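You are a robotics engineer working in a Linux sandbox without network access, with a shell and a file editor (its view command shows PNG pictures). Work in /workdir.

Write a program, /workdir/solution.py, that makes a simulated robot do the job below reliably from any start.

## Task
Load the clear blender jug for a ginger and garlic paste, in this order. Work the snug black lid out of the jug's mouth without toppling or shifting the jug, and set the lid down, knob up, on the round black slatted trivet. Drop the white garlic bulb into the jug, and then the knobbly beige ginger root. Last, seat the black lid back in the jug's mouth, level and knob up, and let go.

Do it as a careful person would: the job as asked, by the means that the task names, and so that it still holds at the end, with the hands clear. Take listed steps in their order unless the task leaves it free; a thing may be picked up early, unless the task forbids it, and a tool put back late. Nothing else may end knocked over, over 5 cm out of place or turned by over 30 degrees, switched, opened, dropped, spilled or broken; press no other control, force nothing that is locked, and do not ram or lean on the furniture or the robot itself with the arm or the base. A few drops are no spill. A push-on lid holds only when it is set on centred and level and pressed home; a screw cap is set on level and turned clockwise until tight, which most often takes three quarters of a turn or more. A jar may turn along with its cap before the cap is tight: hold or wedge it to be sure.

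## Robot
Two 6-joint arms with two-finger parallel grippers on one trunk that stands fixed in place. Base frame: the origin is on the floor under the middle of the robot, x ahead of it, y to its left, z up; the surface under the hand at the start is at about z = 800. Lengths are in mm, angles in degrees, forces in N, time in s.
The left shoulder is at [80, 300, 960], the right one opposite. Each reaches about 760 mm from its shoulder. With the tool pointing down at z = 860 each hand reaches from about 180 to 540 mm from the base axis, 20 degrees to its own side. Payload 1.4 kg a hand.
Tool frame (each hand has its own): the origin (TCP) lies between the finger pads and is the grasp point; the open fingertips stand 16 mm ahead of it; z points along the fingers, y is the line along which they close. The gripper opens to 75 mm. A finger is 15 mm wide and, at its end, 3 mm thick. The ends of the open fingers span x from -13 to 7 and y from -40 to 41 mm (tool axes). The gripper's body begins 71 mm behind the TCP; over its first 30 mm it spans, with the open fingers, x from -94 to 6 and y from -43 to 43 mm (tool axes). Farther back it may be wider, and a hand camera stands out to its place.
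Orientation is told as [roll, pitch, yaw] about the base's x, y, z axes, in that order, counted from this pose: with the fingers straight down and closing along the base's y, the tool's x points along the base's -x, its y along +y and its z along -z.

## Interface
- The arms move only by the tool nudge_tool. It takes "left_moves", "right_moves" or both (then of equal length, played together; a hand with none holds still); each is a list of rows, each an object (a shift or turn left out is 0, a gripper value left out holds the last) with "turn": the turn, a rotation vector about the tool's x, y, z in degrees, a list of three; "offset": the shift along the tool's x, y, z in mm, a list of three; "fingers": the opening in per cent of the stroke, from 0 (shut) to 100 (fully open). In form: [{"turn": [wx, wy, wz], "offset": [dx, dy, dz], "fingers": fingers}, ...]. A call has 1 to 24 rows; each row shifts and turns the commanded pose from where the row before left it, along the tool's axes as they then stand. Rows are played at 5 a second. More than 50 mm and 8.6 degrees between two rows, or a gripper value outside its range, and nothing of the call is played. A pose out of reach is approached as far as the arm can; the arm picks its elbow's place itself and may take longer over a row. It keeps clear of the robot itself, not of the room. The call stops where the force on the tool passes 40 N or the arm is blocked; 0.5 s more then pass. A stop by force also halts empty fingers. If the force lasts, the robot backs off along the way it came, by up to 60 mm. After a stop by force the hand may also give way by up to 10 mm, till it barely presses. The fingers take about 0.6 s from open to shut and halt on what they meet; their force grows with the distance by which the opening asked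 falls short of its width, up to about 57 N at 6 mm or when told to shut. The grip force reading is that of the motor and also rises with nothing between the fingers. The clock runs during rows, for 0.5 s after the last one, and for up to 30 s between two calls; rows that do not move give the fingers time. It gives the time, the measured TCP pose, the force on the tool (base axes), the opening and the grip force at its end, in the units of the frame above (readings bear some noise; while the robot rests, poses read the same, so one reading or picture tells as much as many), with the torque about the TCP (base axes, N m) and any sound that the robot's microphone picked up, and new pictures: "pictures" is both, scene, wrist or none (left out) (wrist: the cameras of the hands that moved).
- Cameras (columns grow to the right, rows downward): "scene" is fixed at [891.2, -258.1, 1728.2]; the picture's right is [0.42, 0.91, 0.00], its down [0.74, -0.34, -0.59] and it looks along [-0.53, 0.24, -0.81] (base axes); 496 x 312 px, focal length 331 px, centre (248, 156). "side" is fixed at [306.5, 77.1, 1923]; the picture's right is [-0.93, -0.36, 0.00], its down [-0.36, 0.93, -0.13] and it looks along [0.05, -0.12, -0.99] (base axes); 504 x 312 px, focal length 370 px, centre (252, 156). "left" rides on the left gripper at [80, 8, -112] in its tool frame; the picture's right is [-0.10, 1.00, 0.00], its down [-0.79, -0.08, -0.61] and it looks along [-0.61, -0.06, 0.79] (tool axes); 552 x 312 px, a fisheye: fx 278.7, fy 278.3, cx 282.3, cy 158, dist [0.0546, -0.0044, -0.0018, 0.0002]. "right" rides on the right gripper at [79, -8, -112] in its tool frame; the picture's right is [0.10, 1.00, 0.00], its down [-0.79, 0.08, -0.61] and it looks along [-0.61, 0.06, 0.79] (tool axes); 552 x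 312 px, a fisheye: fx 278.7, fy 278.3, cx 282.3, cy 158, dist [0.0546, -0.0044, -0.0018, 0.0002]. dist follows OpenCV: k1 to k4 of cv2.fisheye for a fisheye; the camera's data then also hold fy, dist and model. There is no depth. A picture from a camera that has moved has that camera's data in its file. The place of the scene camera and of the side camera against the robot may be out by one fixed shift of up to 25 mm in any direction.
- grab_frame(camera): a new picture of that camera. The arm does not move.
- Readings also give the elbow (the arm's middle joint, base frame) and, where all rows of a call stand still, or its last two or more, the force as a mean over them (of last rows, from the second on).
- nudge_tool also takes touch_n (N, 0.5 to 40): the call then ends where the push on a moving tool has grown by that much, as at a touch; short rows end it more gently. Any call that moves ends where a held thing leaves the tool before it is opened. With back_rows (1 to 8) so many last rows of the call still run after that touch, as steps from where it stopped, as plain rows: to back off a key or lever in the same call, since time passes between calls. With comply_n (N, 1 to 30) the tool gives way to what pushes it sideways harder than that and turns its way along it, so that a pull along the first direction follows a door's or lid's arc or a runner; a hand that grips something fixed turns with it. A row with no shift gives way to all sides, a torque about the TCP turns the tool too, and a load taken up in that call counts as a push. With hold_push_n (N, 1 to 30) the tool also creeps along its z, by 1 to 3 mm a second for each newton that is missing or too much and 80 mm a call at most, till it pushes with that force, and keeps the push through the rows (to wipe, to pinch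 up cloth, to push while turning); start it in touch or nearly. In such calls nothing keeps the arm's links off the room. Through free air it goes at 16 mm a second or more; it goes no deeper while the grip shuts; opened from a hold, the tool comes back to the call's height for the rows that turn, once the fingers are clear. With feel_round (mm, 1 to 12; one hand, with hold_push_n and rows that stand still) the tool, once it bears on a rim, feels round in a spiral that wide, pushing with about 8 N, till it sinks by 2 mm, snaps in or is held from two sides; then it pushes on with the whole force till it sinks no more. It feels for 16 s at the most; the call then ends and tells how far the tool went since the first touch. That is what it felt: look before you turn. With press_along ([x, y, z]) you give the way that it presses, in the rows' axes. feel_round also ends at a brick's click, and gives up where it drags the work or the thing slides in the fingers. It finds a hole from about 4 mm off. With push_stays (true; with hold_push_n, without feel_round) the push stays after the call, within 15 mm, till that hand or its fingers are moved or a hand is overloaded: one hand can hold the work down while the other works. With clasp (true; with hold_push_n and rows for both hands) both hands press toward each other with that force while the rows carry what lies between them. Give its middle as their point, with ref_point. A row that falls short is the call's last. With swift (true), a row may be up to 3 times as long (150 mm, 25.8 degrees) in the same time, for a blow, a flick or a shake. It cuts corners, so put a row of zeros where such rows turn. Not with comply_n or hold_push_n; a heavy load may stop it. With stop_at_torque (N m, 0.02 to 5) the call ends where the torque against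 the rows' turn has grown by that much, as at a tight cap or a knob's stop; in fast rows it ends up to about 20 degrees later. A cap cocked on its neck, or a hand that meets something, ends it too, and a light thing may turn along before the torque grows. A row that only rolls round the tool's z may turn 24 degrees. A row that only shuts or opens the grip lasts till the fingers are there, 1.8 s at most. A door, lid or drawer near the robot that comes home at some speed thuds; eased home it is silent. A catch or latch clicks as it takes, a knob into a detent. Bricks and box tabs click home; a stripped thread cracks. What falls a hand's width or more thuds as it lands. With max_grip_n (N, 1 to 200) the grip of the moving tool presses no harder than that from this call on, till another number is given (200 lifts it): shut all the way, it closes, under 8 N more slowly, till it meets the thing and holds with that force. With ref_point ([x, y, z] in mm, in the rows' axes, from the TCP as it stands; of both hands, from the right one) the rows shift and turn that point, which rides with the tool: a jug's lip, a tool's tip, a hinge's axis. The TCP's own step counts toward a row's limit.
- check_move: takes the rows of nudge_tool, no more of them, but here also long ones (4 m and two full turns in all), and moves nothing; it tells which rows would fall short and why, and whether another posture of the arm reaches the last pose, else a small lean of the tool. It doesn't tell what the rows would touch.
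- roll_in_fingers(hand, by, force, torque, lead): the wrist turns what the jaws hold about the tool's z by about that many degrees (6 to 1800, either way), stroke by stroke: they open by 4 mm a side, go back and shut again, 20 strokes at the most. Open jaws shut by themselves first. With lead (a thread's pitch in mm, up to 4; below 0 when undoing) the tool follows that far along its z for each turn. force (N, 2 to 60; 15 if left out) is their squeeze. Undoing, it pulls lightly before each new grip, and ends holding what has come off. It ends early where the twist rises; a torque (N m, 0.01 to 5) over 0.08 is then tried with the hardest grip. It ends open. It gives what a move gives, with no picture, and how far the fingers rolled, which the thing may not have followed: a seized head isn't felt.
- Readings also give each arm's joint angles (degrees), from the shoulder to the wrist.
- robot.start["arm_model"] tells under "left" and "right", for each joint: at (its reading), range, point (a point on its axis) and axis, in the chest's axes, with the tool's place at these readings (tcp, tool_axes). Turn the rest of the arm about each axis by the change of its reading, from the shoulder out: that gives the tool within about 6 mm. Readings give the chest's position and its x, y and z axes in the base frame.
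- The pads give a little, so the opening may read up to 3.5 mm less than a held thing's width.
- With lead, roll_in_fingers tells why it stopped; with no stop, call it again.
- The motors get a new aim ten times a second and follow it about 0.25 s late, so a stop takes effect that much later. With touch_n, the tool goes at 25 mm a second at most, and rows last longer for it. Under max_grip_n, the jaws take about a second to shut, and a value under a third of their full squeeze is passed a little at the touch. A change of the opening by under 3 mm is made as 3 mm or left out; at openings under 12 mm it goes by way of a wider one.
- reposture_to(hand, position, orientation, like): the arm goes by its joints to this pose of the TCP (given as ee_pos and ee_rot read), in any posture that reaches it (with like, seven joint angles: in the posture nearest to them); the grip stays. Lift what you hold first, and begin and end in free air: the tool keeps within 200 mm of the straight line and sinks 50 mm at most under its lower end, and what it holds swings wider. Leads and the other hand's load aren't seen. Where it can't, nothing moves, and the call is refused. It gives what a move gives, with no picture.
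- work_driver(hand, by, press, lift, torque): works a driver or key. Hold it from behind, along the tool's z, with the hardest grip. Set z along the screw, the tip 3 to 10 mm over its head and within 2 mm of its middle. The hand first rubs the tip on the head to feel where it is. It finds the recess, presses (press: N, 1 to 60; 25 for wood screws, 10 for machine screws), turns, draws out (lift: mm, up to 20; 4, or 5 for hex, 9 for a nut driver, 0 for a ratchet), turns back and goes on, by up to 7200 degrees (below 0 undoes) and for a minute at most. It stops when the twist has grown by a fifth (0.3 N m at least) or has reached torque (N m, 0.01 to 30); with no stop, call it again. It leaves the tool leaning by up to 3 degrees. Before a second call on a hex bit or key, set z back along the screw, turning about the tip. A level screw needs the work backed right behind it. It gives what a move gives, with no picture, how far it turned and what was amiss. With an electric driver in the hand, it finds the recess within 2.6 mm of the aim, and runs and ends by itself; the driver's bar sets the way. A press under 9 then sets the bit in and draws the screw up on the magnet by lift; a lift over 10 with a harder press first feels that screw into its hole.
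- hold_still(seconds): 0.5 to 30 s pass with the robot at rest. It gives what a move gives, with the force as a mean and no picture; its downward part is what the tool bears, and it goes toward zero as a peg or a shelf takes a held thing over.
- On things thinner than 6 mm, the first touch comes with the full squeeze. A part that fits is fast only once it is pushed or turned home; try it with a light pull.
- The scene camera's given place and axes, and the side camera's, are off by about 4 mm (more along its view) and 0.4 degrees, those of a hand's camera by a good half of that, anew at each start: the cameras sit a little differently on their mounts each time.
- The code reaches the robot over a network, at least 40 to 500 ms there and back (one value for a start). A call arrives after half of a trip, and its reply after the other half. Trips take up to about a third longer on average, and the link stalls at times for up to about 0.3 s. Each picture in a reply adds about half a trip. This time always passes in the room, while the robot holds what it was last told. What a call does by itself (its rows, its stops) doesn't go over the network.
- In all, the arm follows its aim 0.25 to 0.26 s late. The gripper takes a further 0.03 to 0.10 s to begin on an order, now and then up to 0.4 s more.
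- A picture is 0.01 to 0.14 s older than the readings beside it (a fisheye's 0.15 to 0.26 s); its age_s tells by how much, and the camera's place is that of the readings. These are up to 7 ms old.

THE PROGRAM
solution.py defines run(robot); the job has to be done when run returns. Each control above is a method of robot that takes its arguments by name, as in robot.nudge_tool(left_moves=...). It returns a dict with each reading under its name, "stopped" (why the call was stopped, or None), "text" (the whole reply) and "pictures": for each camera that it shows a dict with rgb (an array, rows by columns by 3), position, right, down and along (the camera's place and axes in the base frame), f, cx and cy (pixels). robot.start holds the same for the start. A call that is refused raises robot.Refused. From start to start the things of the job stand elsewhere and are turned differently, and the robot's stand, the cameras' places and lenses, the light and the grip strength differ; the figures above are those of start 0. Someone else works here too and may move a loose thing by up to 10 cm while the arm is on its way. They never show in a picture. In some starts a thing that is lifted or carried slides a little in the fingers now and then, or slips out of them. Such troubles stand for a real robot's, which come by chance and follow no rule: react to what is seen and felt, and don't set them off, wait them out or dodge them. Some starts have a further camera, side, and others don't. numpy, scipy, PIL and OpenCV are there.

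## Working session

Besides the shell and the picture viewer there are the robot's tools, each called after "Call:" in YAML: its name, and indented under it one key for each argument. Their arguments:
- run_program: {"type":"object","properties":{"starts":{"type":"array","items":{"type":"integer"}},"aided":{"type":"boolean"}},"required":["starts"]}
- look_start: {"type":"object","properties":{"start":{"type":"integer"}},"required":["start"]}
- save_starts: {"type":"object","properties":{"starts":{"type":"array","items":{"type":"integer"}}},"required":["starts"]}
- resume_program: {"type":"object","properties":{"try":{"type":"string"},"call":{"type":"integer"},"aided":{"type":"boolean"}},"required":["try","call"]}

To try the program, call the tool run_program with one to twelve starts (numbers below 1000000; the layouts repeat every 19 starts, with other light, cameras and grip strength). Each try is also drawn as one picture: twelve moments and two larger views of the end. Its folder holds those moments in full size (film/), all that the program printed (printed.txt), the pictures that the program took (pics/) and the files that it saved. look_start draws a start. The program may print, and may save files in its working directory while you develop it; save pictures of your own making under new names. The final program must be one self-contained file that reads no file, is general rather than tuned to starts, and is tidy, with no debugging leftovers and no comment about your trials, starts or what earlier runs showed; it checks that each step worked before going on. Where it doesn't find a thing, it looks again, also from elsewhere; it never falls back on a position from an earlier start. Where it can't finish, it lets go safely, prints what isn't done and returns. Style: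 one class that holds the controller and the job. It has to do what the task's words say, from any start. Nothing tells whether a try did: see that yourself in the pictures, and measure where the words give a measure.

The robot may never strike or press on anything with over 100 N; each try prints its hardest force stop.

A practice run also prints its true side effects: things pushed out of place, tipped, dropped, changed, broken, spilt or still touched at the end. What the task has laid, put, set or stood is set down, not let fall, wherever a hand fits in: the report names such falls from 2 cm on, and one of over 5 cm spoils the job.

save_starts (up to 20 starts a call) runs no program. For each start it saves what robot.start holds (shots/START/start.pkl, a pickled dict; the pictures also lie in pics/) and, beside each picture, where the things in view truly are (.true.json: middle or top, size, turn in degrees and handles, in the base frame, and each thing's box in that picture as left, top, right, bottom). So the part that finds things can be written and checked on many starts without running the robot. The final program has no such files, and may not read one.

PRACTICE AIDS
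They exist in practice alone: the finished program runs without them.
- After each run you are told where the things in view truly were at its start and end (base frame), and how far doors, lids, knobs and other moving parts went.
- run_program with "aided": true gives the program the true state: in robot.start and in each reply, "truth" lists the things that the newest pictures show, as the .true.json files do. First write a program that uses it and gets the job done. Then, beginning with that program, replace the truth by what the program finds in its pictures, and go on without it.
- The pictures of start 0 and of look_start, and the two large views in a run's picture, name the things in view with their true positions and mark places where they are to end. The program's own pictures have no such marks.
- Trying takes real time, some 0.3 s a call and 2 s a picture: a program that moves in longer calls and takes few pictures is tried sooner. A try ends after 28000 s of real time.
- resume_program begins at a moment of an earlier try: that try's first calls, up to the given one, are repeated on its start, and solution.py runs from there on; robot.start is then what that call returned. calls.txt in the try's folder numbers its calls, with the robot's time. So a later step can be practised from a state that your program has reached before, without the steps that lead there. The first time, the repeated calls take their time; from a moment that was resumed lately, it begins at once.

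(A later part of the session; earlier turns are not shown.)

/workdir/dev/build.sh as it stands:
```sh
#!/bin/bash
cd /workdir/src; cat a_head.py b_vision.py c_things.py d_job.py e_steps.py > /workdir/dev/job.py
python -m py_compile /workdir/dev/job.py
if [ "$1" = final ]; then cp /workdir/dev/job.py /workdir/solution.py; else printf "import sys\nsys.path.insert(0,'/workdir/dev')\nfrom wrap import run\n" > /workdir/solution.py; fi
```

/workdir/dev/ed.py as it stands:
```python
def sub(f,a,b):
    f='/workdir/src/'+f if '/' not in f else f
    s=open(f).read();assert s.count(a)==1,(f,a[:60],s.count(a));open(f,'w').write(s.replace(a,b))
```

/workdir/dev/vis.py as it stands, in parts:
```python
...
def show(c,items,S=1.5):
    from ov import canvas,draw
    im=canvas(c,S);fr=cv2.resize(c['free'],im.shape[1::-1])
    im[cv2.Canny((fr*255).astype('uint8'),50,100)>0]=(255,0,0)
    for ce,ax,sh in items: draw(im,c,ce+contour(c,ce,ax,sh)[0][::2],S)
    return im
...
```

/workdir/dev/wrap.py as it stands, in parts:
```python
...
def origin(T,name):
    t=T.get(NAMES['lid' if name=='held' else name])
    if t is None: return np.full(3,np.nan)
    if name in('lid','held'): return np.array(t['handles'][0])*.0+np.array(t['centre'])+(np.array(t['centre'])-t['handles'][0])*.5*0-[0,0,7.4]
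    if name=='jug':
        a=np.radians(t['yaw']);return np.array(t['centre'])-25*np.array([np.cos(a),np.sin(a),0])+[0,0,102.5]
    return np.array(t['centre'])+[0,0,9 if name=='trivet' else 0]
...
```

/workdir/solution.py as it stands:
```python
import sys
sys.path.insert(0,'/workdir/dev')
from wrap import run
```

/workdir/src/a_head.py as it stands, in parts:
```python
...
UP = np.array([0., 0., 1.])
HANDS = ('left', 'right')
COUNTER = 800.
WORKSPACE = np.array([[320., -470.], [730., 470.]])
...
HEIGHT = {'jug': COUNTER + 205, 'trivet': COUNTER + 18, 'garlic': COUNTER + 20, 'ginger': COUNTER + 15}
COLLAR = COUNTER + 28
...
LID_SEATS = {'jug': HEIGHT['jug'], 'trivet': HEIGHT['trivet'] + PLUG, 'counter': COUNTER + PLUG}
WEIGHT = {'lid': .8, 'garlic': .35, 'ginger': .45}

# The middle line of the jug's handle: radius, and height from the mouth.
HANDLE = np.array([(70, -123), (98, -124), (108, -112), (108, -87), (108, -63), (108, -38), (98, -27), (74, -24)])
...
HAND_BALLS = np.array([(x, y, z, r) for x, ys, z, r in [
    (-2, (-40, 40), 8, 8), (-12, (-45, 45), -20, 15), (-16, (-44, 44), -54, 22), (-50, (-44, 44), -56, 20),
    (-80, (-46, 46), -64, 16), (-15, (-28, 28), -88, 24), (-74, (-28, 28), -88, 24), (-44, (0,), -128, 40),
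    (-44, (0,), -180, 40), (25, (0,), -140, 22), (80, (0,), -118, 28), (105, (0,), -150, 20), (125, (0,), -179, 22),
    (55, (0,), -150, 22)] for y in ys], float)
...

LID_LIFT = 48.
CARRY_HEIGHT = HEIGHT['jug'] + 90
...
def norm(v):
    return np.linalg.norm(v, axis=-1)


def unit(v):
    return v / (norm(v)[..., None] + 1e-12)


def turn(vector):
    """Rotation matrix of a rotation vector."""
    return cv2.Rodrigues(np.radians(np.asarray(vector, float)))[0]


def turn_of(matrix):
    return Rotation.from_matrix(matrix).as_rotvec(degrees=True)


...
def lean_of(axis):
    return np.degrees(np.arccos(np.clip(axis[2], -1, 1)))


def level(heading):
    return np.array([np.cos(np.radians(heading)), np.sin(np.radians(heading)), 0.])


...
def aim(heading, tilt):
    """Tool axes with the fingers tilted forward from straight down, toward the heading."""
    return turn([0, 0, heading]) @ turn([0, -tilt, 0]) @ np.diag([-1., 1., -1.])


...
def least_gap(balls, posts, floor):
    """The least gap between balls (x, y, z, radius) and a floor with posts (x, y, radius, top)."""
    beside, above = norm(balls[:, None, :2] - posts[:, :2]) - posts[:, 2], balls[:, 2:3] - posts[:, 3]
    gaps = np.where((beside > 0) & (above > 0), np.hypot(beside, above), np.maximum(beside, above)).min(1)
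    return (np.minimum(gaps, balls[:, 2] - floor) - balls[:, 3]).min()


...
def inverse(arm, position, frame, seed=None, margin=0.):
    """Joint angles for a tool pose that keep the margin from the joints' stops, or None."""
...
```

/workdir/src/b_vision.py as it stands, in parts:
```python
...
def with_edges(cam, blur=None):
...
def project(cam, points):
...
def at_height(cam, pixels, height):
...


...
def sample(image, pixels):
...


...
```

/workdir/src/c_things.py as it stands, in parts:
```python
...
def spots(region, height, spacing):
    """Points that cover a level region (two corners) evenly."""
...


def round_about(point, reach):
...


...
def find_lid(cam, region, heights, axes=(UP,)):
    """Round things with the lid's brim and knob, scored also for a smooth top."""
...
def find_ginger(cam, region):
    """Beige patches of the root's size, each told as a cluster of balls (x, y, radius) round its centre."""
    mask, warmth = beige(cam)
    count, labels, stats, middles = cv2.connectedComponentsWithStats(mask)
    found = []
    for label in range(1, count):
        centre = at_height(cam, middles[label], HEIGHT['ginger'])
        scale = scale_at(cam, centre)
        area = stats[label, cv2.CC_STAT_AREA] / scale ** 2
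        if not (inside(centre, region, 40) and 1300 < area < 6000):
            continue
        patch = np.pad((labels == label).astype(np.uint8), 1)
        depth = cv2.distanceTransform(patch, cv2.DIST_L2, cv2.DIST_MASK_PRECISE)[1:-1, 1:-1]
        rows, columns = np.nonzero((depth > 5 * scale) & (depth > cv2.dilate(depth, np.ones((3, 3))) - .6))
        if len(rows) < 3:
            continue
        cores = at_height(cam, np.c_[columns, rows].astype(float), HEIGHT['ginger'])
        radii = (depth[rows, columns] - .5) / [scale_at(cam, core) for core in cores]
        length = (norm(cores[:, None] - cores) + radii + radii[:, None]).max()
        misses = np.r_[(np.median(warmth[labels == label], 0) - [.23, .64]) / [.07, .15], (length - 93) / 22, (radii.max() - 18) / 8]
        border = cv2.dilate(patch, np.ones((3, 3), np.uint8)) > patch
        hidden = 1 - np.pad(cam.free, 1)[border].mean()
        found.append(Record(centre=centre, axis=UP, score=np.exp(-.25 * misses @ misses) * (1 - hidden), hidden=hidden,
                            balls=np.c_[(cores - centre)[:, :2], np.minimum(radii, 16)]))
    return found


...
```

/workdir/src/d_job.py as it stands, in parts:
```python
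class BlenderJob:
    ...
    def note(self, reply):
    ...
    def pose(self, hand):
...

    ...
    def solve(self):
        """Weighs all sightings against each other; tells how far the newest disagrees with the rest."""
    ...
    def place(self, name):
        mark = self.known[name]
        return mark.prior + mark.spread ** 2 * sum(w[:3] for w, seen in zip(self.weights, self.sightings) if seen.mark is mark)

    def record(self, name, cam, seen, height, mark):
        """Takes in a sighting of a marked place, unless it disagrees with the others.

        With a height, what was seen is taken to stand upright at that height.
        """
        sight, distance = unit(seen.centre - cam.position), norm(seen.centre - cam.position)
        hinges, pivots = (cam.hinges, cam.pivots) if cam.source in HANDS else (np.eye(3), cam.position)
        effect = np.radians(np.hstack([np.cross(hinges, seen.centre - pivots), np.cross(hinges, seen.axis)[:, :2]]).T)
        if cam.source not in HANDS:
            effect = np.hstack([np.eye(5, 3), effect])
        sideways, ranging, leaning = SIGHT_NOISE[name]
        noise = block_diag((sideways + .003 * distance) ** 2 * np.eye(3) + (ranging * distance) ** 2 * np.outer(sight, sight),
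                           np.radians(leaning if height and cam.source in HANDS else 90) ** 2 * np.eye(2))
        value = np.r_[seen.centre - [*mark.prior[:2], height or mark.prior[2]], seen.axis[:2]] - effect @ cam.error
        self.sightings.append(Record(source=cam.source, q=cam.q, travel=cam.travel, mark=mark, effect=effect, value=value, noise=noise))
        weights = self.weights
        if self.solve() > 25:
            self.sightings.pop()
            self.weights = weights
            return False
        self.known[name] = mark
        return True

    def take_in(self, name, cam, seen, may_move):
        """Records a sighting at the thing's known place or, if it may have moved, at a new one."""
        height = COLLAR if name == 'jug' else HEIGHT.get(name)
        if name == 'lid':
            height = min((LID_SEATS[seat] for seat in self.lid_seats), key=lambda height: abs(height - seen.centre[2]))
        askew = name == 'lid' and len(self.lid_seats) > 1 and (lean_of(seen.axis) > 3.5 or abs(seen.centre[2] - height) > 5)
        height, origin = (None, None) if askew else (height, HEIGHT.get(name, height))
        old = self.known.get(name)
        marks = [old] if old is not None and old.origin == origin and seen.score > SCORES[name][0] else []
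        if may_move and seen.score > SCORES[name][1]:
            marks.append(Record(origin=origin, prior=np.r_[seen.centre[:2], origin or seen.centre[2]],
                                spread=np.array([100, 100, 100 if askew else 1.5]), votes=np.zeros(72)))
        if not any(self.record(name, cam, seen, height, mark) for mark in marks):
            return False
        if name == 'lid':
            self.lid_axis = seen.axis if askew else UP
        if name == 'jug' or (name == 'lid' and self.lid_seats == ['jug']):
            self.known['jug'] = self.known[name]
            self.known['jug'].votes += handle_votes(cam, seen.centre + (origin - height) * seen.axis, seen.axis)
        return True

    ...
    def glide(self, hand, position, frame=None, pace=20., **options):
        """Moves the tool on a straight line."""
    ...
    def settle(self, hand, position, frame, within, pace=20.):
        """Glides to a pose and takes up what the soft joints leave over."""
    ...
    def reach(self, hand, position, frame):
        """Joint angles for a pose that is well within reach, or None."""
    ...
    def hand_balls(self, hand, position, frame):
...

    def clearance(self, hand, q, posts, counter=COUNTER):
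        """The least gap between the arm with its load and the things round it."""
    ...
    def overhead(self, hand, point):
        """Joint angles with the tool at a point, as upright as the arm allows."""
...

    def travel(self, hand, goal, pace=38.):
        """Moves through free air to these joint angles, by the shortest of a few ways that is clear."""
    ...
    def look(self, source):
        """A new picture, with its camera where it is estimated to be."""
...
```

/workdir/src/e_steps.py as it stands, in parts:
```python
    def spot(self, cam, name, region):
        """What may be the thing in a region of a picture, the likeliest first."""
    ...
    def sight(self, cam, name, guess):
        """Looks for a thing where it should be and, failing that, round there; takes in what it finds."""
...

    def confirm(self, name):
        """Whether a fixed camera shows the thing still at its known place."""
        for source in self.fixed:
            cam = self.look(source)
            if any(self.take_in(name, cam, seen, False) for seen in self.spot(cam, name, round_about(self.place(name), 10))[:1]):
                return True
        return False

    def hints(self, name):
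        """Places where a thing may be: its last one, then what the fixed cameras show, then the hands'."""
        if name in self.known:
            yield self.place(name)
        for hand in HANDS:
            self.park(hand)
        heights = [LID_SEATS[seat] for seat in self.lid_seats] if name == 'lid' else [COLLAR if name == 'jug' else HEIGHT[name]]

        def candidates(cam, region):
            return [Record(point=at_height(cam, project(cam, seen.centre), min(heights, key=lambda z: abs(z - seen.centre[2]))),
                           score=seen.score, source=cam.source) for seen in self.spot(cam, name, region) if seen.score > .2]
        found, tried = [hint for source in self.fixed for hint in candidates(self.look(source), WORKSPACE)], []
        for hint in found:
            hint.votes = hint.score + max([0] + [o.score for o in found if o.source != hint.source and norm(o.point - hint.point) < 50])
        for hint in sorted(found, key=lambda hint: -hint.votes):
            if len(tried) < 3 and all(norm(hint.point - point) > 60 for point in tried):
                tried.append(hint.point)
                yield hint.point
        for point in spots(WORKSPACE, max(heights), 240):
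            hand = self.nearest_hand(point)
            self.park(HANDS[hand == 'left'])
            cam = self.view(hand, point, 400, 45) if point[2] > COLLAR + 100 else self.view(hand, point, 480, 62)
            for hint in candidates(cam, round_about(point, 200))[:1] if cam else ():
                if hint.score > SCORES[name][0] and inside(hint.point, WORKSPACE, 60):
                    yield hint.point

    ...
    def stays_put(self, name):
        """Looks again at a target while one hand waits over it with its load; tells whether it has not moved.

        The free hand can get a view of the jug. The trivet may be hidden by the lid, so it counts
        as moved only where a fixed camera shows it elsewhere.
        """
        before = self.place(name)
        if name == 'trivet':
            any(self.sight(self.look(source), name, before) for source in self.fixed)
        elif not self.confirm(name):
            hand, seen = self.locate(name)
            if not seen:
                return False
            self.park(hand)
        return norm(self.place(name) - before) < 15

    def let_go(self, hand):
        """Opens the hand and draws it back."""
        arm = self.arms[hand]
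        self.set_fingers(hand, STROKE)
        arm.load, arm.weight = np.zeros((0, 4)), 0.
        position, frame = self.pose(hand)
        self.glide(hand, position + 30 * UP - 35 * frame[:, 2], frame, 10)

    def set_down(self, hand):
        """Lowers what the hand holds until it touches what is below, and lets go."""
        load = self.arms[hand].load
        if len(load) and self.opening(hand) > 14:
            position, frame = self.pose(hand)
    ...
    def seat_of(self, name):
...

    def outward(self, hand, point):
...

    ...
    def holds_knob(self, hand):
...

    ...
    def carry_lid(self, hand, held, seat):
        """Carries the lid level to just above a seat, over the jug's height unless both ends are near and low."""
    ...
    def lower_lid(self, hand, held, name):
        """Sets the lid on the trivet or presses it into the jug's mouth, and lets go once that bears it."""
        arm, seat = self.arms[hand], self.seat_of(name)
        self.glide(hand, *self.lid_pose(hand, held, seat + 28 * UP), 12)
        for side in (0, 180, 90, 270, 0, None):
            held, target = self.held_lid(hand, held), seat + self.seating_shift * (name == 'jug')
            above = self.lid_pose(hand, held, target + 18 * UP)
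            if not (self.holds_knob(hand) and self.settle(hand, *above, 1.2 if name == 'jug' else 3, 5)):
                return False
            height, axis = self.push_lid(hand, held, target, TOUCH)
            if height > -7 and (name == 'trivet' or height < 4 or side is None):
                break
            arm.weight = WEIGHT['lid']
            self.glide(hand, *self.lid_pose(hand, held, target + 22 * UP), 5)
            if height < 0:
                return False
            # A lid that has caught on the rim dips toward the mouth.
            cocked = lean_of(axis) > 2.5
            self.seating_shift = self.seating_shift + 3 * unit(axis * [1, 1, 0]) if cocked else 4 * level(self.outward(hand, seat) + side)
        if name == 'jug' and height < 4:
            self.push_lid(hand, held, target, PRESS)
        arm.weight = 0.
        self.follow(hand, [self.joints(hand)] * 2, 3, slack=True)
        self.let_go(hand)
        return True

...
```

```bash
cd /workdir/runs; grep -v "glide\|TEXT taken" 019_start150/log.txt | sed -n '20,75p' | cut -c1-170; echo; grep -v "glide\|TEXT taken" 019_start151/log.txt | sed -n '/^ 8[0-9] /,/^10[9] /p' | cut -c1-170
```

```text
 17  26.2   see lid left sc 0.23 d 341 raw-true [ 17.4 572.6  12.8] lean 1.4 REJECTED 
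 18  28.4   travel l [ 249.3  323.3 1121.4] tilt 39 
 19  29.2   see lid left sc 0.32 d 403 raw-true [-44.1 540.8 -15. ] lean 1.9 REJECTED 
 19  29.2   see lid left sc 0.23 d 335 raw-true [-78.9 414.7  16.5] lean 1.5 REJECTED 
 19  29.2   see lid left sc 0.32 d 403 raw-true [-44.1 540.8 -15. ] lean 1.9 REJECTED 
 19  29.2   see lid left sc 0.23 d 335 raw-true [-78.9 414.7  16.5] lean 1.5 REJECTED 
 20  31.1   travel l [ 300.1  401.  1088.8] tilt 25 
 21  33.0   travel r [ 255.3 -329.9 1126.9] tilt 37 
 23  36.0   travel r [ 410.8 -323.  1147.3] tilt 32 
 24  36.8   see lid right sc 0.34 d 437 raw-true [ 156.9 -290.8  -17.7] lean 4.6 REJECTED 
 24  36.8   see lid right sc 0.23 d 343 raw-true [  39.9 -217.5  -27.9] lean 2.2 REJECTED 
 24  36.8   see lid right sc 0.34 d 437 raw-true [ 156.9 -290.8  -17.7] lean 4.6 REJECTED 
 24  36.8   see lid right sc 0.23 d 343 raw-true [  39.9 -217.5  -27.9] lean 2.2 REJECTED 
 25  39.6   travel r [ 209.1 -227.8 1126.3] tilt 45 
 27  43.4   travel r [ 300.6 -402.9 1088.9] tilt 25 
 28  46.5   travel l [ 466.6   87.7 1099.1] tilt 47 
 29  47.3   see lid left sc 0.73 d 314 raw-true [-1.7 -9.1 12.7] lean 2.5 REJECTED 
 29  47.3   see lid left sc 0.73 d 314 raw-true [-1.7 -9.1 12.7] lean 2.5 est-true [-7.2 -5.   0.4] NEW handle -80(-80.0) 0.13/0.12 deficit 0.00 n 72
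 30  49.4   travel l [ 413.2  -21.6 1097.2] tilt 38 
 31  50.2   see lid left sc 0.72 d 275 raw-true [-7.1 -6.   1.2] lean 1.3 est-true [-5.1 -3.7  0.4] handle -80(-80.0) 0.18/0.12 deficit 0.00 n 72
 32  54.0   travel l [ 299.7  400.4 1089.5] tilt 25 
 33  56.6   travel r [ 358.2 -160.  1144.2] tilt 31 
 34  57.4   see lid right sc 0.66 d 341 raw-true [ 1.6 17.1 24.7] lean 3.4 est-true [-2.3  1.5  0.5] handle -70(-80.0) 0.43/0.18 deficit 0.07 n 5
 35  59.2   travel r [ 438.2 -119.5 1090.2] tilt 30 
 36  60.0   see lid right sc 0.59 d 244 raw-true [ 0.9  0.2 -2.5] lean 1.2 est-true [-3.9 -0.9  0.4] handle -75(-80.0) 0.55/0.30 deficit 0.00 n 4
 37  62.9   travel r [ 297.6 -397.8 1086.3] tilt 25 
 38  62.9   see lid scene sc 0.31 d 982 raw-true [-9.  -3.1  3.5] lean 0.1 REJECTED 
 40  67.4   travel l [618.9 317.2 954. ] tilt 36 
 41  68.2   see trivet left sc 0.22 d 406 raw-true [404.  169.7 -14.7] lean 2.1 REJECTED 
 41  68.2   see trivet left sc 0.12 d 345 raw-true [353.6  99.5  10.4] lean 0.7 REJECTED 
 41  68.2   see trivet left sc 0.22 d 406 raw-true [404.  169.7 -14.7] lean 2.1 REJECTED 
 41  68.2   see trivet left sc 0.12 d 345 raw-true [353.6  99.5  10.4] lean 0.7 REJECTED 
 42  71.6   travel l [ 298.5  400.1 1087.2] tilt 25 
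 43  73.3   travel r [ 283.6 -332.2 1049.8] tilt 11 
 45  76.6   travel r [ 299.7 -180.4 1055.5] tilt 12 
 47  80.3   travel r [ 299.7 -399.5 1088.6] tilt 25 
 48  83.0   travel l [ 299.1  181.  1055. ] tilt 12 
 50  85.7   travel l [363.1 229.1 967.8] tilt 11 
 51  86.4   see trivet left sc 0.63 d 298 raw-true [-2.4  0.7  0.2] lean 1.3 est-true [-1.5  0.3  0. ] NEW 
 51  86.4 survey [] -> True 
 52  89.0   travel l [ 370.2   21.  1119.7] tilt 39 
 53  89.8   see lid left sc 0.74 d 341 raw-true [-3.2 -4.6  1.3] lean 0.9 est-true [-3.6 -0.7  0.4] handle -75(-80.0) 0.63/0.36 deficit 0.00 n 3
 53  89.8 lid_tilt ['left'] -> 52 lid:[ 502   -90  1004.6]/0 jug:[ 501.7  -90.4 1005.5]/0
 54  91.7   travel l [ 437.   -36.5 1084.1] tilt 52 
 55  92.4   see lid left sc 0.67 d 235 raw-true [-0.5  2.3  2.3] lean 0.4 est-true [-2.6 -0.2  0.4] handle -75(-80.0) 0.68/0.37 deficit 0.00 n 3
 57  94.7   see lid left sc 0.70 d 191 raw-true [-2.9  0.5  1. ] lean 0.6 est-true [-2.9  0.3  0.4] handle -75(-80.0) 0.72/0.37 deficit 0.00 n 3
 59  96.9   see lid left sc 0.60 d 164 raw-true [-3.3 -0.9  0.9] lean 1.2 est-true [-3.3  0.6  0.3] handle -80(-80.0) 0.76/0.39 deficit 0.00 n 3
 64 103.3   fingers 0 -> 50.2 58.3
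 66 107.3 take_lid ['left'] -> True lid:[ 502   -89  1051.6]/0 jug:[ 501.7  -90.4 1005.5]/0
 69 113.9 carry_lid ['left'] -> True lid:[412  224  875.6]/0 jug:[ 501.7  -90.4 1005.5]/0
 70 113.9   see trivet scene sc 0.26 d 1305 raw-true [-59.5  33.4  31.9] lean 0.1 REJECTED 
 70 113.9   see trivet scene sc 0.25 d 1314 raw-true [-34.6  36.7  29.4] lean 0.1 REJECTED 
 70 113.9   see trivet scene sc 0.26 d 1305 raw-true [-59.5  33.4  31.9] lean 0.1 REJECTED 
 70 113.9   see trivet scene sc 0.25 d 1314 raw-true [-34.6  36.7  29.4] lean 0.1 REJECTED 
 70 113.9 stays_put ['trivet'] -> True 
 72 116.5   held [19.   0.3 21.3] ax [-44.9   0.1 -35.6] sc 0.48 est-true [-6.7  2.5  0.9] lean 0.1 lid:[438  218  854.6]/1 jug:[ 501.7  -90.4 1005.5]/0

 80 151.6   see ginger right sc 0.87 d 298 raw-true [-9.9 -8.5  0. ] lean 0.0 est-true [-9.9 -8.5  0. ] NEW 
 80 151.6   plan [ 613.  -253.9  824.1] z [ 24.3 -10.6 -50.8] closing 53 open 70
 81 155.1   travel r [ 595.2 -247.1  894.6] tilt 27 
 82 156.1   see ginger right sc 0.75 d 259 raw-true [-11.   -6.6   0. ] lean 0.0 est-true [-49.   -3.6  -0.1] 
 82 156.1   plan [ 627.6 -251.7  821.3] z [ 24.4 -10.4 -50.8] closing 64 open 66
 83 157.6   fingers 66 -> 66.0 0.1
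 87 166.9   fingers 0 -> 0.0 11.3
 88 168.3   fingers 75 -> 74.6 0.0
 89 170.8 put_back ['right'] -> False 
 89 170.8 drop_in ['ginger'] -> False 
 90 173.3   travel r [ 559.8 -268.6  954. ] tilt 19 
 91 174.3   see ginger right sc 0.78 d 336 raw-true [ -0.1 -11.8   0. ] lean 0.0 est-true [ -0.1 -11.8  -0. ] NEW 
 91 174.3   plan [ 669.9 -265.4  820.8] z [ 32.8   1.4 -46.9] closing 90 open 75
 92 176.8   travel r [ 645.7 -267.6  891.8] tilt 35 
 93 177.9   see ginger right sc 0.76 d 212 raw-true [-13.   -9.1   0. ] lean 0.0 est-true [ -4.7 -10.3  -0.1] 
 93 177.9   plan [ 686.7 -274.3  820.4] z [ 36.8   1.7 -43.9] closing 91 open 75
 94 179.1   fingers 75 -> 74.6 0.1
 99 187.3   fingers 0 -> 63.2 27.7
101 195.2   travel r [ 516.3  -58.4 1093.2] tilt 43 
102 195.2   see jug scene sc 0.79 d 1177 raw-true [-7.5 -4.3 -5.9] lean 0.0 est-true [-5.1 -0.6 -0.4] handle 150(147.0) 2.18/0.79 deficit 0.00 n 1
102 195.2 confirm ['jug'] -> True 
102 195.2 stays_put ['jug'] -> True 
104 198.5 carry_food ['right'] -> True 
106 201.8 SOUND heard: thud
106 201.8   fingers 75 -> 75.0 0.1
108 206.4   travel r [ 371.5 -133.9 1040.3] tilt 24 
109 207.5 lies_in_jug ['ginger'] -> True 
```

```bash
cd /workdir/runs; grep -v "TEXT taken" 019_start136/log.txt | sed -n '/^ 8[7-9] /,/^11[0] /p' | cut -c1-170 | head -60; grep -v "TEXT taken" 019_start151/log.txt | sed -n '/^ 83 /,/^ 88 /p' | cut -c1-170
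```

```text
 87 139.4   fingers 0 -> 28.2 26.4
 88 142.8 STOPPED stopped in row 9 (right hand): the held thing left the tool; the commanded pose is now the 75.1 0.0
 88 142.8   glide r [ 464.9 -342.   895. ] miss [ 0.4 -0.1  0.4] F [0.4, 0.0, 0.1] FAIL
 89 144.1   fingers 75 -> 74.8 0.0
 90 146.5   glide r [ 465.6 -342.4  960.5] miss [ 5.   0.6 -0.9] F [-3.2, 0.4, -2.3] 
 90 146.5 put_back ['right'] -> False 
 90 146.5 drop_in ['ginger'] -> False 
 91 147.3 SYNC right
 92 149.7   travel r [ 417.6 -323.4  964. ] tilt 11 
 93 150.5   see ginger right sc 0.95 d 282 raw-true [ 4.  -3.1  0. ] lean 0.0 est-true [ 4.  -3.1  0. ] NEW 
 93 150.5   plan [ 471.6 -323.2  821.6] z [  9.9  -0.6 -56.4] closing 96 open 75
 94 152.1   travel r [ 466.1 -322.3  897.2] tilt 10 
 95 153.0   see ginger right sc 0.89 d 201 raw-true [ 4.8 -2.3  0. ] lean 0.0 est-true [ 4.5 -2.6  0. ] 
 95 153.0   plan [ 472.1 -322.5  821.6] z [  9.9  -0.6 -56.4] closing 96 open 75
 96 153.9   fingers 75 -> 74.8 0.0
 97 155.6   glide r [ 468.9 -322.3  858.9] miss [-1.2 -0.2 -0.7] F [-0.3, -0.6, 2.7] 
 98 157.4   glide r [ 472.1 -322.5  821.6] miss [-1.8  0.2 -0.7] F [2.3, -1.5, 1.6] 
 99 161.0   fingers 0 -> 0.0 40.6
100 162.2   fingers 75 -> 75.1 0.0
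101 164.7   glide r [ 465.9 -325.7  884.9] miss [ 0.6  2.5 -1.8] F [-0.1, 0.1, -2.9] 
101 164.7 put_back ['right'] -> False 
101 164.7 drop_in ['ginger'] -> False 
102 166.4   travel r [ 389.9 -321.   965.2] tilt 11 
103 167.2   see ginger right sc 0.88 d 268 raw-true [ 6.4 -2.4  0. ] lean 0.0 est-true [ 6.4 -2.4  0. ] NEW 
103 167.2   plan [ 386.4 -349.2  820. ] z [  0.    0.  -57.3] closing 144 open 75
104 170.2   travel r [ 384.7 -347.5  892.4] tilt 0 
105 171.1   see ginger right sc 0.94 d 217 raw-true [ 5.  -3.3  0. ] lean 0.0 est-true [ 5.9 -2.8 -0. ] 
105 171.1   plan [ 387.6 -345.8  820. ] z [  0.    0.  -57.3] closing 144 open 75
106 172.2   fingers 75 -> 75.1 0.0
107 173.7   glide r [ 387.6 -345.8  857.5] miss [-2.1  0.9 -1.4] F [1.8, -0.5, 1.6] 
108 175.5   glide r [ 387.6 -345.8  820. ] miss [-2.3  1.2 -0.8] F [-0.3, -0.6, 2.0] 
109 178.5   fingers 0 -> 28.9 28.9
110 180.8   glide r [ 387.6 -345.8  895. ] miss [-0.6  0.7 -1. ] F [-2.5, -0.9, -2.9] 
 83 157.6   fingers 66 -> 66.0 0.1
 84 159.8   glide r [ 619.4 -248.2  857.7] miss [3.2 0.8 3.6] F [-1.3, -0.8, 1.0] 
 85 161.2   glide r [ 619.4 -248.2  857.7] miss [ 1.3 -0.   2.3] F [-3.6, -0.7, -0.5] 
 86 163.3   glide r [ 627.6 -251.7  821.3] miss [-2.2  0.3 -1.9] F [-1.0, 0.3, 2.0] 
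 87 166.9   fingers 0 -> 0.0 11.3
 88 168.3   fingers 75 -> 74.6 0.0
```

```bash
cd /workdir/dev; python - <<'E'
from ed import sub
sub('a_head.py',"""LID_LIFT = 48.""","""# How far a sighting may disagree with the others (chi squared) before the thing counts as moved.
MISMATCH = {'lid': 25, 'jug': 25, 'trivet': 25, 'garlic': 10, 'ginger': 10}

LID_LIFT = 48.""")
sub('d_job.py',"if self.solve() > 25:","if self.solve() > MISMATCH[name]:")
E
./build.sh; python -m pyflakes job.py 2>&1 | head; awk '{print length}' job.py | sort -n | awk '{a[NR]=$1} END{print a[NR], a[NR-10], a[NR-50], a[NR-100], a[NR-150]}'; awk 'length>120' job.py | wc -l;  awk 'length>130' job.py | wc -l; python -m black --version; python -m pycodestyle --version
```

```text
python3.13: No module named pyflakes
149 136 118 109 103
38
18
python3.13: No module named black
python3.13: No module named pycodestyle
```

```bash
cd /workdir/src; awk 'length>120 {print FILENAME":"FNR": "$0}' *.py; cd ../dev; python - <<'E'
import ast,re
src=open('job.py').read();t=ast.parse(src)
names=[n.name for n in ast.walk(t) if isinstance(n,ast.FunctionDef)]+[x.id for n in t.body if isinstance(n,ast.Assign) for tg in n.targets for x in ast.walk(tg) if isinstance(x,ast.Name)]+[a.asname or a.name for n in t.body if isinstance(n,(ast.Import,ast.ImportFrom)) for a in n.names]
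print([n for n in names if len(re.findall(r'\b'+n+r'\b',src))<2])
for f in ast.walk(t):
    if isinstance(f,ast.FunctionDef):
        st={x.id for x in ast.walk(f) if isinstance(x,ast.Name) and isinstance(x.ctx,ast.Store)}|{a.arg for a in f.args.args}
        ld={x.id for x in ast.walk(f) if isinstance(x,ast.Name) and isinstance(x.ctx,ast.Load)}
        u=st-ld-{'_'}
        if u: print(f.name,u)
attrs={x.attr for x in ast.walk(t) if isinstance(x,ast.Attribute) and isinstance(x.ctx,ast.Store)}|{k.arg for c in ast.walk(t) if isinstance(c,ast.Call) and getattr(c.func,'id','')=='Record' for k in c.keywords}
print(attrs-{x.attr for x in ast.walk(t) if isinstance(x,ast.Attribute) and isinstance(x.ctx,ast.Load)})
E
```

```text
a_head.py:70: SIGHT_NOISE = {'lid': (.4, .015, 1.5), 'jug': (1, .03, 90), 'trivet': (1, .02, 3), 'garlic': (1, .04, 90), 'ginger': (2, 1, 90)}
b_vision.py:5:     cam = Record(rgb=np.asarray(picture['rgb'])[..., :3].astype(np.float32), position=np.array(picture['position'], float),
b_vision.py:15:     return with_edges(Record(rgb=cv2.pyrDown(cam.rgb), free=cam.free[::2, ::2].copy(), position=cam.position, axes=cam.axes,
b_vision.py:76:     finger = np.array([(-12, 0, 17), (6, 0, 17), (6, 4, 17), (8, 0, -66), (8, 20, -60), (8, 15, -35), (-90, 0, -66), (-90, 20, -66)])
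c_things.py:80:         votes.append(np.min([(sample(field, pixels + side * normals) * pattern).sum(1) for side in (half, -half)], 0).clip(0).mean())
c_things.py:143:         misses = np.r_[(np.median(warmth[labels == label], 0) - [.23, .64]) / [.07, .15], (length - 93) / 22, (radii.max() - 18) / 8]
d_job.py:84:         return mark.prior + mark.spread ** 2 * sum(w[:3] for w, seen in zip(self.weights, self.sightings) if seen.mark is mark)
d_job.py:97:         noise = block_diag((sideways + .003 * distance) ** 2 * np.eye(3) + (ranging * distance) ** 2 * np.outer(sight, sight),
d_job.py:100:         self.sightings.append(Record(source=cam.source, q=cam.q, travel=cam.travel, mark=mark, effect=effect, value=value, noise=noise))
d_job.py:114:         askew = name == 'lid' and len(self.lid_seats) > 1 and (lean_of(seen.axis) > 3.5 or abs(seen.centre[2] - height) > 5)
d_job.py:148:             reply = self.note(self.robot.reposture_to(hand=hand, position=position.tolist(), orientation=angles.tolist(), like=like))
d_job.py:168:         way = np.r_[0, np.cumsum([max(norm(b[0] - a[0]), 6 * norm(turn_of(b[1] @ a[1].T)), 1e-6) for a, b in zip(poses, poses[1:])])]
d_job.py:229:         for name, radius, above in (('jug', 74, 0), ('lid', 74, 28), ('trivet', 90, 0), ('garlic', 25, 22), ('ginger', 48, 16)):
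d_job.py:258:         return next((q for tilt in range(10, 85, 3) for q in [self.reach(hand, point, aim(heading, tilt))] if q is not None), None)
d_job.py:269:             stops = [inverse(arm, position + 70 * UP, frame, q, 2), self.overhead(hand, np.r_[position[:2], CARRY_HEIGHT])]
d_job.py:277:                 path = [here] + [q for a, b in zip(route, route[1:]) for q in np.linspace(a, b, int(norm(b - a) / 4) + 2)[1:]]
e_steps.py:4:             axes = [UP] + [turn(8 * level(heading)) @ UP for heading in range(0, 360, 90) if len(self.lid_seats) > 1 and cam.source in HANDS]
e_steps.py:7:             found = {'jug': find_jug, 'trivet': find_trivet, 'garlic': find_garlic, 'ginger': find_ginger}[name](cam, region)
e_steps.py:9:             found = [seen for seen in found if norm(at_height(cam, project(cam, seen.centre), COLLAR + 10)[:2] - self.place('jug')[:2]) > 58]
e_steps.py:26:             if any(self.take_in(name, cam, seen, False) for seen in self.spot(cam, name, round_about(self.place(name), 10))[:1]):
e_steps.py:36:         heights = [LID_SEATS[seat] for seat in self.lid_seats] if name == 'lid' else [COLLAR if name == 'jug' else HEIGHT[name]]
e_steps.py:39:             return [Record(point=at_height(cam, project(cam, seen.centre), min(heights, key=lambda z: abs(z - seen.centre[2]))),
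e_steps.py:40:                            score=seen.score, source=cam.source) for seen in self.spot(cam, name, region) if seen.score > .2]
e_steps.py:43:             hint.votes = hint.score + max([0] + [o.score for o in found if o.source != hint.source and norm(o.point - hint.point) < 50])
e_steps.py:122:         poses = [(centre + lift * UP, axis) for centre, axis in ((self.place('lid'), self.lid_axis), (target, UP)) for lift in (0, LID_LIFT)]
e_steps.py:165:         if self.glide(hand, position + 20 * UP, frame, 3) and self.glide(hand, position + LID_LIFT * UP, frame, 8) and self.holds_knob(hand):
e_steps.py:178:         poses = [(centre - raised @ held.centre, raised) for tilt in range(0, 24, 2) for raised in [turn(-tilt * level(heading + 90)) @ frame]]
e_steps.py:185:             foot = np.r_[centre[:2], LID_SEATS['trivet'] + LID_LIFT] - back * level(heading) + aside * level(heading + 90)
e_steps.py:232:             self.seating_shift = self.seating_shift + 3 * unit(axis * [1, 1, 0]) if cocked else 4 * level(self.outward(hand, seat) + side)
e_steps.py:243:             if self.holds_knob(hand) and self.carry_lid(hand, held, self.seat_of(name)) and self.lower_lid(hand, held, name):
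e_steps.py:288:         leans = [(turn(-lean * level(outward + 90)) @ turn(aside * level(outward)), .1 * abs(lean - 10) + .1 * abs(aside))
e_steps.py:294:                 total = cost + effort + .04 * abs(heading + flip - outward) + (5 if name == 'garlic' else 20) * abs(frame[2, 1])
e_steps.py:295:                 options.append((total + (0 if near is None else 7 * norm((frame - near).ravel())), frame, middle, width))
e_steps.py:303:             if min(least_gap(self.hand_balls(hand, point, frame), posts, COUNTER - 25) for point in (position, hover)) < 10:
e_steps.py:324:             seen = self.travel(hand, self.reach(hand, pinch.hover, pinch.frame)) and self.sight(self.look(hand), name, self.place(name))
e_steps.py:328:         if not (self.settle(hand, (pinch.position + pinch.hover) / 2, pinch.frame, 4, 15) and self.settle(hand, pinch.position, pinch.frame, 4, 10)):
e_steps.py:360:             if self.stays_put('jug') and self.settle(hand, np.r_[self.place('jug')[:2], CARRY_HEIGHT - 20] - frame @ pinch.middle, frame, 5, 15):
e_steps.py:385:         depth = next((depth for depth in range(60, 0, -5) if least_gap(self.hand_balls(hand, position - depth * UP, frame), posts, COUNTER) > 6), 0)
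['__init__']
kinship {'row'}
{'hidden'}
```

```bash
cd /workdir/dev; cp -r ../src ../src_before_tidy; python - <<'E'
from ed import sub
sub('a_head.py',"""SIGHT_NOISE = {'lid': (.4, .015, 1.5), 'jug': (1, .03, 90), 'trivet': (1, .02, 3), 'garlic': (1, .04, 90), 'ginger': (2, 1, 90)}""",
"""SIGHT_NOISE = {'lid': (.4, .015, 1.5), 'jug': (1, .03, 90), 'trivet': (1, .02, 3),
               'garlic': (1, .04, 90), 'ginger': (2, 1, 90)}""")
sub('a_head.py',"""LID_LIFT = 48.
CARRY_HEIGHT = HEIGHT['jug'] + 90
TOUCH, PRESS = 1.5, 5.
FOOD_GRIP = 30.
TRIES = 5""","""LID_LIFT = 48.                      # how far over a seat the lid is carried
CARRY_HEIGHT = HEIGHT['jug'] + 90   # where the food is carried
TOUCH, PRESS = 1.5, 5.              # N, to feel the lid's seat and to press it home
FOOD_GRIP = 30.                     # N
TRIES = 5""")
sub('a_head.py',"""WEIGHT = {'lid': .8, 'garlic': .35, 'ginger': .45}""","""WEIGHT = {'lid': .8, 'garlic': .35, 'ginger': .45}   # N""")
sub('b_vision.py',"""    cam = Record(rgb=np.asarray(picture['rgb'])[..., :3].astype(np.float32), position=np.array(picture['position'], float),
""","""    cam = Record(rgb=np.asarray(picture['rgb'])[..., :3].astype(np.float32),
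                 position=np.array(picture['position'], float),
""")
sub('b_vision.py',"""    return with_edges(Record(rgb=cv2.pyrDown(cam.rgb), free=cam.free[::2, ::2].copy(), position=cam.position, axes=cam.axes,
                             focal=cam.focal / 2, middle=cam.middle / 2, dist=cam.dist), .6)""",
"""    small = Record(rgb=cv2.pyrDown(cam.rgb), free=cam.free[::2, ::2].copy(), position=cam.position, axes=cam.axes,
                   focal=cam.focal / 2, middle=cam.middle / 2, dist=cam.dist)
    return with_edges(small, .6)""")
sub('b_vision.py',"""    finger = np.array([(-12, 0, 17), (6, 0, 17), (6, 4, 17), (8, 0, -66), (8, 20, -60), (8, 15, -35), (-90, 0, -66), (-90, 20, -66)])""",
'''    """Marks the pixels that the camera's own gripper covers as not free."""
    finger = np.array([(-12, 0, 17), (6, 0, 17), (6, 4, 17), (8, 0, -66), (8, 20, -60), (8, 15, -35),
                       (-90, 0, -66), (-90, 20, -66)])''')
sub('c_things.py',"""        votes.append(np.min([(sample(field, pixels + side * normals) * pattern).sum(1) for side in (half, -half)], 0).clip(0).mean())""",
"""        sides = [(sample(field, pixels + side * normals) * pattern).sum(1) for side in (half, -half)]
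        votes.append(np.min(sides, 0).clip(0).mean())""")
sub('c_things.py',"""        misses = np.r_[(np.median(warmth[labels == label], 0) - [.23, .64]) / [.07, .15], (length - 93) / 22, (radii.max() - 18) / 8]""",
"""        colour = np.median(warmth[labels == label], 0)
        misses = np.r_[(colour - [.23, .64]) / [.07, .15], (length - 93) / 22, (radii.max() - 18) / 8]""")
sub('c_things.py',"""        hidden = 1 - np.pad(cam.free, 1)[border].mean()
        found.append(Record(centre=centre, axis=UP, score=np.exp(-.25 * misses @ misses) * (1 - hidden), hidden=hidden,""",
"""        shown = np.pad(cam.free, 1)[border].mean()
        found.append(Record(centre=centre, axis=UP, score=np.exp(-.25 * misses @ misses) * shown,""")
sub('d_job.py',"""        mark = self.known[name]
        return mark.prior + mark.spread ** 2 * sum(w[:3] for w, seen in zip(self.weights, self.sightings) if seen.mark is mark)""",
'''        """Where a known thing's origin is estimated to be."""
        mark = self.known[name]
        pull = sum(weight[:3] for weight, seen in zip(self.weights, self.sightings) if seen.mark is mark)
        return mark.prior + mark.spread ** 2 * pull''')
sub('d_job.py',"""        noise = block_diag((sideways + .003 * distance) ** 2 * np.eye(3) + (ranging * distance) ** 2 * np.outer(sight, sight),
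                           np.radians(leaning if height and cam.source in HANDS else 90) ** 2 * np.eye(2))""",
"""        blur = (sideways + .003 * distance) ** 2 * np.eye(3) + (ranging * distance) ** 2 * np.outer(sight, sight)
        noise = block_diag(blur, np.radians(leaning if height and cam.source in HANDS else 90) ** 2 * np.eye(2))""")
sub('d_job.py',"""        self.sightings.append(Record(source=cam.source, q=cam.q, travel=cam.travel, mark=mark, effect=effect, value=value, noise=noise))""",
"""        self.sightings.append(Record(source=cam.source, q=cam.q, travel=cam.travel, mark=mark,
                                     effect=effect, value=value, noise=noise))""")
sub('d_job.py',"""        askew = name == 'lid' and len(self.lid_seats) > 1 and (lean_of(seen.axis) > 3.5 or abs(seen.centre[2] - height) > 5)""",
"""        loose = name == 'lid' and len(self.lid_seats) > 1
        askew = loose and (lean_of(seen.axis) > 3.5 or abs(seen.centre[2] - height) > 5)""")
sub('d_job.py',"""            reply = self.note(self.robot.reposture_to(hand=hand, position=position.tolist(), orientation=angles.tolist(), like=like))
        except self.robot.Refused:
            return
""","""            reply = self.robot.reposture_to(hand=hand, position=position.tolist(), orientation=angles.tolist(), like=like)
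        except self.robot.Refused:
            return
        self.note(reply)
""")
sub('d_job.py',"""        way = np.r_[0, np.cumsum([max(norm(b[0] - a[0]), 6 * norm(turn_of(b[1] @ a[1].T)), 1e-6) for a, b in zip(poses, poses[1:])])]""",
"""        steps = [max(norm(b[0] - a[0]), 6 * norm(turn_of(b[1] @ a[1].T)), 1e-6) for a, b in zip(poses, poses[1:])]
        way = np.r_[0, np.cumsum(steps)]""")
sub('d_job.py',"""        for name, radius, above in (('jug', 74, 0), ('lid', 74, 28), ('trivet', 90, 0), ('garlic', 25, 22), ('ginger', 48, 16)):""",
"""        for name, (radius, above) in BULK.items():""")
sub('a_head.py',"""# The middle line of the jug's handle""","""# The room that each thing takes: its radius, and its top's height over its origin.
BULK = {'jug': (74, 0), 'lid': (74, 28), 'trivet': (90, 0), 'garlic': (25, 22), 'ginger': (48, 16)}

# The middle line of the jug's handle""")
sub('d_job.py',"""        return next((q for tilt in range(10, 85, 3) for q in [self.reach(hand, point, aim(heading, tilt))] if q is not None), None)""",
"""        postures = (self.reach(hand, point, aim(heading, tilt)) for tilt in range(10, 85, 3))
        return next((q for q in postures if q is not None), None)""")
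sub('d_job.py',"""            stops = [inverse(arm, position + 70 * UP, frame, q, 2), self.overhead(hand, np.r_[position[:2], CARRY_HEIGHT])]""",
"""            stops = [inverse(arm, position + 70 * UP, frame, q, 2),
                     self.overhead(hand, np.r_[position[:2], CARRY_HEIGHT])]""")
sub('d_job.py',"""                path = [here] + [q for a, b in zip(route, route[1:]) for q in np.linspace(a, b, int(norm(b - a) / 4) + 2)[1:]]""",
"""                legs = [np.linspace(a, b, int(norm(b - a) / 4) + 2)[1:] for a, b in zip(route, route[1:])]
                path = np.vstack([here, *legs])""")
sub('e_steps.py',"""            axes = [UP] + [turn(8 * level(heading)) @ UP for heading in range(0, 360, 90) if len(self.lid_seats) > 1 and cam.source in HANDS]
            found = find_lid(cam, region, [LID_SEATS[seat] for seat in self.lid_seats], axes)
        else:
            found = {'jug': find_jug, 'trivet': find_trivet, 'garlic': find_garlic, 'ginger': find_ginger}[name](cam, region)
        if name in ('garlic', 'ginger') and 'jug' in self.known:
            found = [seen for seen in found if norm(at_height(cam, project(cam, seen.centre), COLLAR + 10)[:2] - self.place('jug')[:2]) > 58]
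""","""            axes = [UP]
            if len(self.lid_seats) > 1 and cam.source in HANDS:
                axes += [turn(8 * level(heading)) @ UP for heading in range(0, 360, 90)]
            found = find_lid(cam, region, self.heights(name), axes)
        else:
            find = {'jug': find_jug, 'trivet': find_trivet, 'garlic': find_garlic, 'ginger': find_ginger}[name]
            found = find(cam, region)
        if name in ('garlic', 'ginger') and 'jug' in self.known:
            floor = [at_height(cam, project(cam, seen.centre), COLLAR + 10) for seen in found]
            found = [seen for seen, point in zip(found, floor) if norm((point - self.place('jug'))[:2]) > 58]
""")
sub('d_job.py',"""    def take_in(self, name, cam, seen, may_move):
        \"\"\"Records a sighting at the thing's known place or, if it may have moved, at a new one.\"\"\"
        height = COLLAR if name == 'jug' else HEIGHT.get(name)
        if name == 'lid':
            height = min((LID_SEATS[seat] for seat in self.lid_seats), key=lambda height: abs(height - seen.centre[2]))
""","""    def heights(self, name):
        \"\"\"The heights at which a thing may show.\"\"\"
        if name == 'lid':
            return [LID_SEATS[seat] for seat in self.lid_seats]
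        return [COLLAR if name == 'jug' else HEIGHT[name]]

    def height_of(self, name, seen):
        return min(self.heights(name), key=lambda height: abs(height - seen.centre[2]))

    def take_in(self, name, cam, seen, may_move):
        \"\"\"Records a sighting at the thing's known place or, if it may have moved, at a new one.\"\"\"
        height = self.height_of(name, seen)
""")
sub('e_steps.py',"""    def confirm(self, name):
        \"\"\"Whether a fixed camera shows the thing still at its known place.\"\"\"
        for source in self.fixed:
            cam = self.look(source)
            if any(self.take_in(name, cam, seen, False) for seen in self.spot(cam, name, round_about(self.place(name), 10))[:1]):
                return True
        return False
""","""    def confirm(self, source, name):
        \"\"\"Whether a fixed camera shows the thing still at its known place.\"\"\"
        cam = self.look(source)
        found = self.spot(cam, name, round_about(self.place(name), 10))
        return bool(found) and self.take_in(name, cam, found[0], False)
""")
sub('e_steps.py',"""        elif not self.confirm(name):""","""        elif not any(self.confirm(source, name) for source in self.fixed):""")
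sub('e_steps.py',"""        for source in self.fixed:
            cam = self.look(source)
            for seen in self.spot(cam, 'lid', round_about(self.place('lid'), 10))[:1]:
                self.take_in('lid', cam, seen, False)
""","""        for source in self.fixed:
            self.confirm(source, 'lid')
""")
sub('e_steps.py',"""        heights = [LID_SEATS[seat] for seat in self.lid_seats] if name == 'lid' else [COLLAR if name == 'jug' else HEIGHT[name]]

        def candidates(cam, region):
            return [Record(point=at_height(cam, project(cam, seen.centre), min(heights, key=lambda z: abs(z - seen.centre[2]))),
                           score=seen.score, source=cam.source) for seen in self.spot(cam, name, region) if seen.score > .2]
""","""
        def candidates(cam, region):
            return [Record(point=at_height(cam, project(cam, seen.centre), self.height_of(name, seen)),
                           score=seen.score, source=cam.source)
                    for seen in self.spot(cam, name, region) if seen.score > .2]
""")
sub('e_steps.py',"""spots(WORKSPACE, max(heights), 240)""","""spots(WORKSPACE, max(self.heights(name)), 240)""")
sub('e_steps.py',"""            hint.votes = hint.score + max([0] + [o.score for o in found if o.source != hint.source and norm(o.point - hint.point) < 50])""",
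"""            allies = [other for other in found if other.source != hint.source and norm(other.point - hint.point) < 50]
            hint.votes = hint.score + max((other.score for other in allies), default=0)""")
sub('e_steps.py',"""        poses = [(centre + lift * UP, axis) for centre, axis in ((self.place('lid'), self.lid_axis), (target, UP)) for lift in (0, LID_LIFT)]""",
"""        ends = (self.place('lid'), self.lid_axis), (target, UP)
        poses = [(centre + lift * UP, axis) for centre, axis in ends for lift in (0, LID_LIFT)]""")
sub('e_steps.py',"""        if self.glide(hand, position + 20 * UP, frame, 3) and self.glide(hand, position + LID_LIFT * UP, frame, 8) and self.holds_knob(hand):
            return held""","""        raised = self.glide(hand, position + 20 * UP, frame, 3) and self.glide(hand, position + LID_LIFT * UP, frame, 8)
        if raised and self.holds_knob(hand):
            return held""")
sub('e_steps.py',"""        poses = [(centre - raised @ held.centre, raised) for tilt in range(0, 24, 2) for raised in [turn(-tilt * level(heading + 90)) @ frame]]""",
"""        frames = [turn(-tilt * level(heading + 90)) @ frame for tilt in range(0, 24, 2)]
        poses = [(centre - raised @ held.centre, raised) for raised in frames]""")
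sub('e_steps.py',"""            foot = np.r_[centre[:2], LID_SEATS['trivet'] + LID_LIFT] - back * level(heading) + aside * level(heading + 90)""",
"""            shift = aside * level(heading + 90) - back * level(heading)
            foot = np.r_[centre[:2], LID_SEATS['trivet'] + LID_LIFT] + shift""")
sub('e_steps.py',"""            # A lid that has caught on the rim dips toward the mouth.
            cocked = lean_of(axis) > 2.5
            self.seating_shift = self.seating_shift + 3 * unit(axis * [1, 1, 0]) if cocked else 4 * level(self.outward(hand, seat) + side)""",
"""            # A lid that has caught on the rim dips toward the mouth; a level one is tried to each side in turn.
            if lean_of(axis) > 2.5:
                self.seating_shift = self.seating_shift + 3 * unit(axis * [1, 1, 0])
            else:
                self.seating_shift = 4 * level(self.outward(hand, seat) + side)""")
sub('e_steps.py',"""            if self.holds_knob(hand) and self.carry_lid(hand, held, self.seat_of(name)) and self.lower_lid(hand, held, name):
                return""","""            carried = self.holds_knob(hand) and self.carry_lid(hand, held, self.seat_of(name))
            if carried and self.lower_lid(hand, held, name):
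                return""")
sub('e_steps.py',"""        leans = [(turn(-lean * level(outward + 90)) @ turn(aside * level(outward)), .1 * abs(lean - 10) + .1 * abs(aside))
""","""        leans = [(turn(-lean * level(outward + 90)) @ turn(aside * level(outward)), .1 * (abs(lean - 10) + abs(aside)))
""")
sub('e_steps.py',"""                total = cost + effort + .04 * abs(heading + flip - outward) + (5 if name == 'garlic' else 20) * abs(frame[2, 1])
                options.append((total + (0 if near is None else 7 * norm((frame - near).ravel())), frame, middle, width))""",
"""                slant = (5 if name == 'garlic' else 20) * abs(frame[2, 1])
                change = 0 if near is None else 7 * norm((frame - near).ravel())
                total = cost + effort + .04 * abs(heading + flip - outward) + slant + change
                options.append((total, frame, middle, width))""")
sub('e_steps.py',"""            if min(least_gap(self.hand_balls(hand, point, frame), posts, COUNTER - 25) for point in (position, hover)) < 10:
                continue
            if all(q is not None and self.clearance(hand, q, posts, COUNTER - 25) > 10
                   for point in (hover, position) for q in [self.reach(hand, point, frame)]):""",
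"""            points = hover, position
            if any(least_gap(self.hand_balls(hand, point, frame), posts, COUNTER - 25) < 10 for point in points):
                continue
            postures = (self.reach(hand, point, frame) for point in points)
            if all(q is not None and self.clearance(hand, q, posts, COUNTER - 25) > 10 for q in postures):""")
sub('e_steps.py',"""            seen = self.travel(hand, self.reach(hand, pinch.hover, pinch.frame)) and self.sight(self.look(hand), name, self.place(name))""",
"""            arrived = self.travel(hand, self.reach(hand, pinch.hover, pinch.frame))
            seen = arrived and self.sight(self.look(hand), name, self.place(name))""")
sub('e_steps.py',"""        if not (self.settle(hand, (pinch.position + pinch.hover) / 2, pinch.frame, 4, 15) and self.settle(hand, pinch.position, pinch.frame, 4, 10)):""",
"""        descent = ((pinch.position + pinch.hover) / 2, 15), (pinch.position, 10)
        if not all(self.settle(hand, point, pinch.frame, 4, pace) for point, pace in descent):""")
sub('e_steps.py',"""            if self.stays_put('jug') and self.settle(hand, np.r_[self.place('jug')[:2], CARRY_HEIGHT - 20] - frame @ pinch.middle, frame, 5, 15):
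                return True""","""            if not self.stays_put('jug'):
                continue
            if self.settle(hand, np.r_[self.place('jug')[:2], CARRY_HEIGHT - 20] - frame @ pinch.middle, frame, 5, 15):
                return True""")
sub('e_steps.py',"""        position, frame = self.pose(hand)
        load, self.arms[hand].load = self.arms[hand].load, np.zeros((0, 4))
        posts = self.posts(hand, ())
        depth = next((depth for depth in range(60, 0, -5) if least_gap(self.hand_balls(hand, position - depth * UP, frame), posts, COUNTER) > 6), 0)
        self.arms[hand].load = load
        self.glide(hand, position - depth * UP, frame, 10)
""","""        position, frame = self.pose(hand)
        posts, balls = self.posts(hand, ()), self.hand_balls(hand, position, frame)[:len(HAND_BALLS)]
        depths = (depth for depth in range(60, 0, -5) if least_gap(balls - [0, 0, depth, 0], posts, COUNTER) > 6)
        self.glide(hand, position - next(depths, 0) * UP, frame, 10)
""")
E
./build.sh; cd ../src; awk 'length>120 {print FILENAME":"FNR": "length": "$0}' *.py
```

```text
d_job.py:159: 122:             reply = self.robot.reposture_to(hand=hand, position=position.tolist(), orientation=angles.tolist(), like=like)
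```

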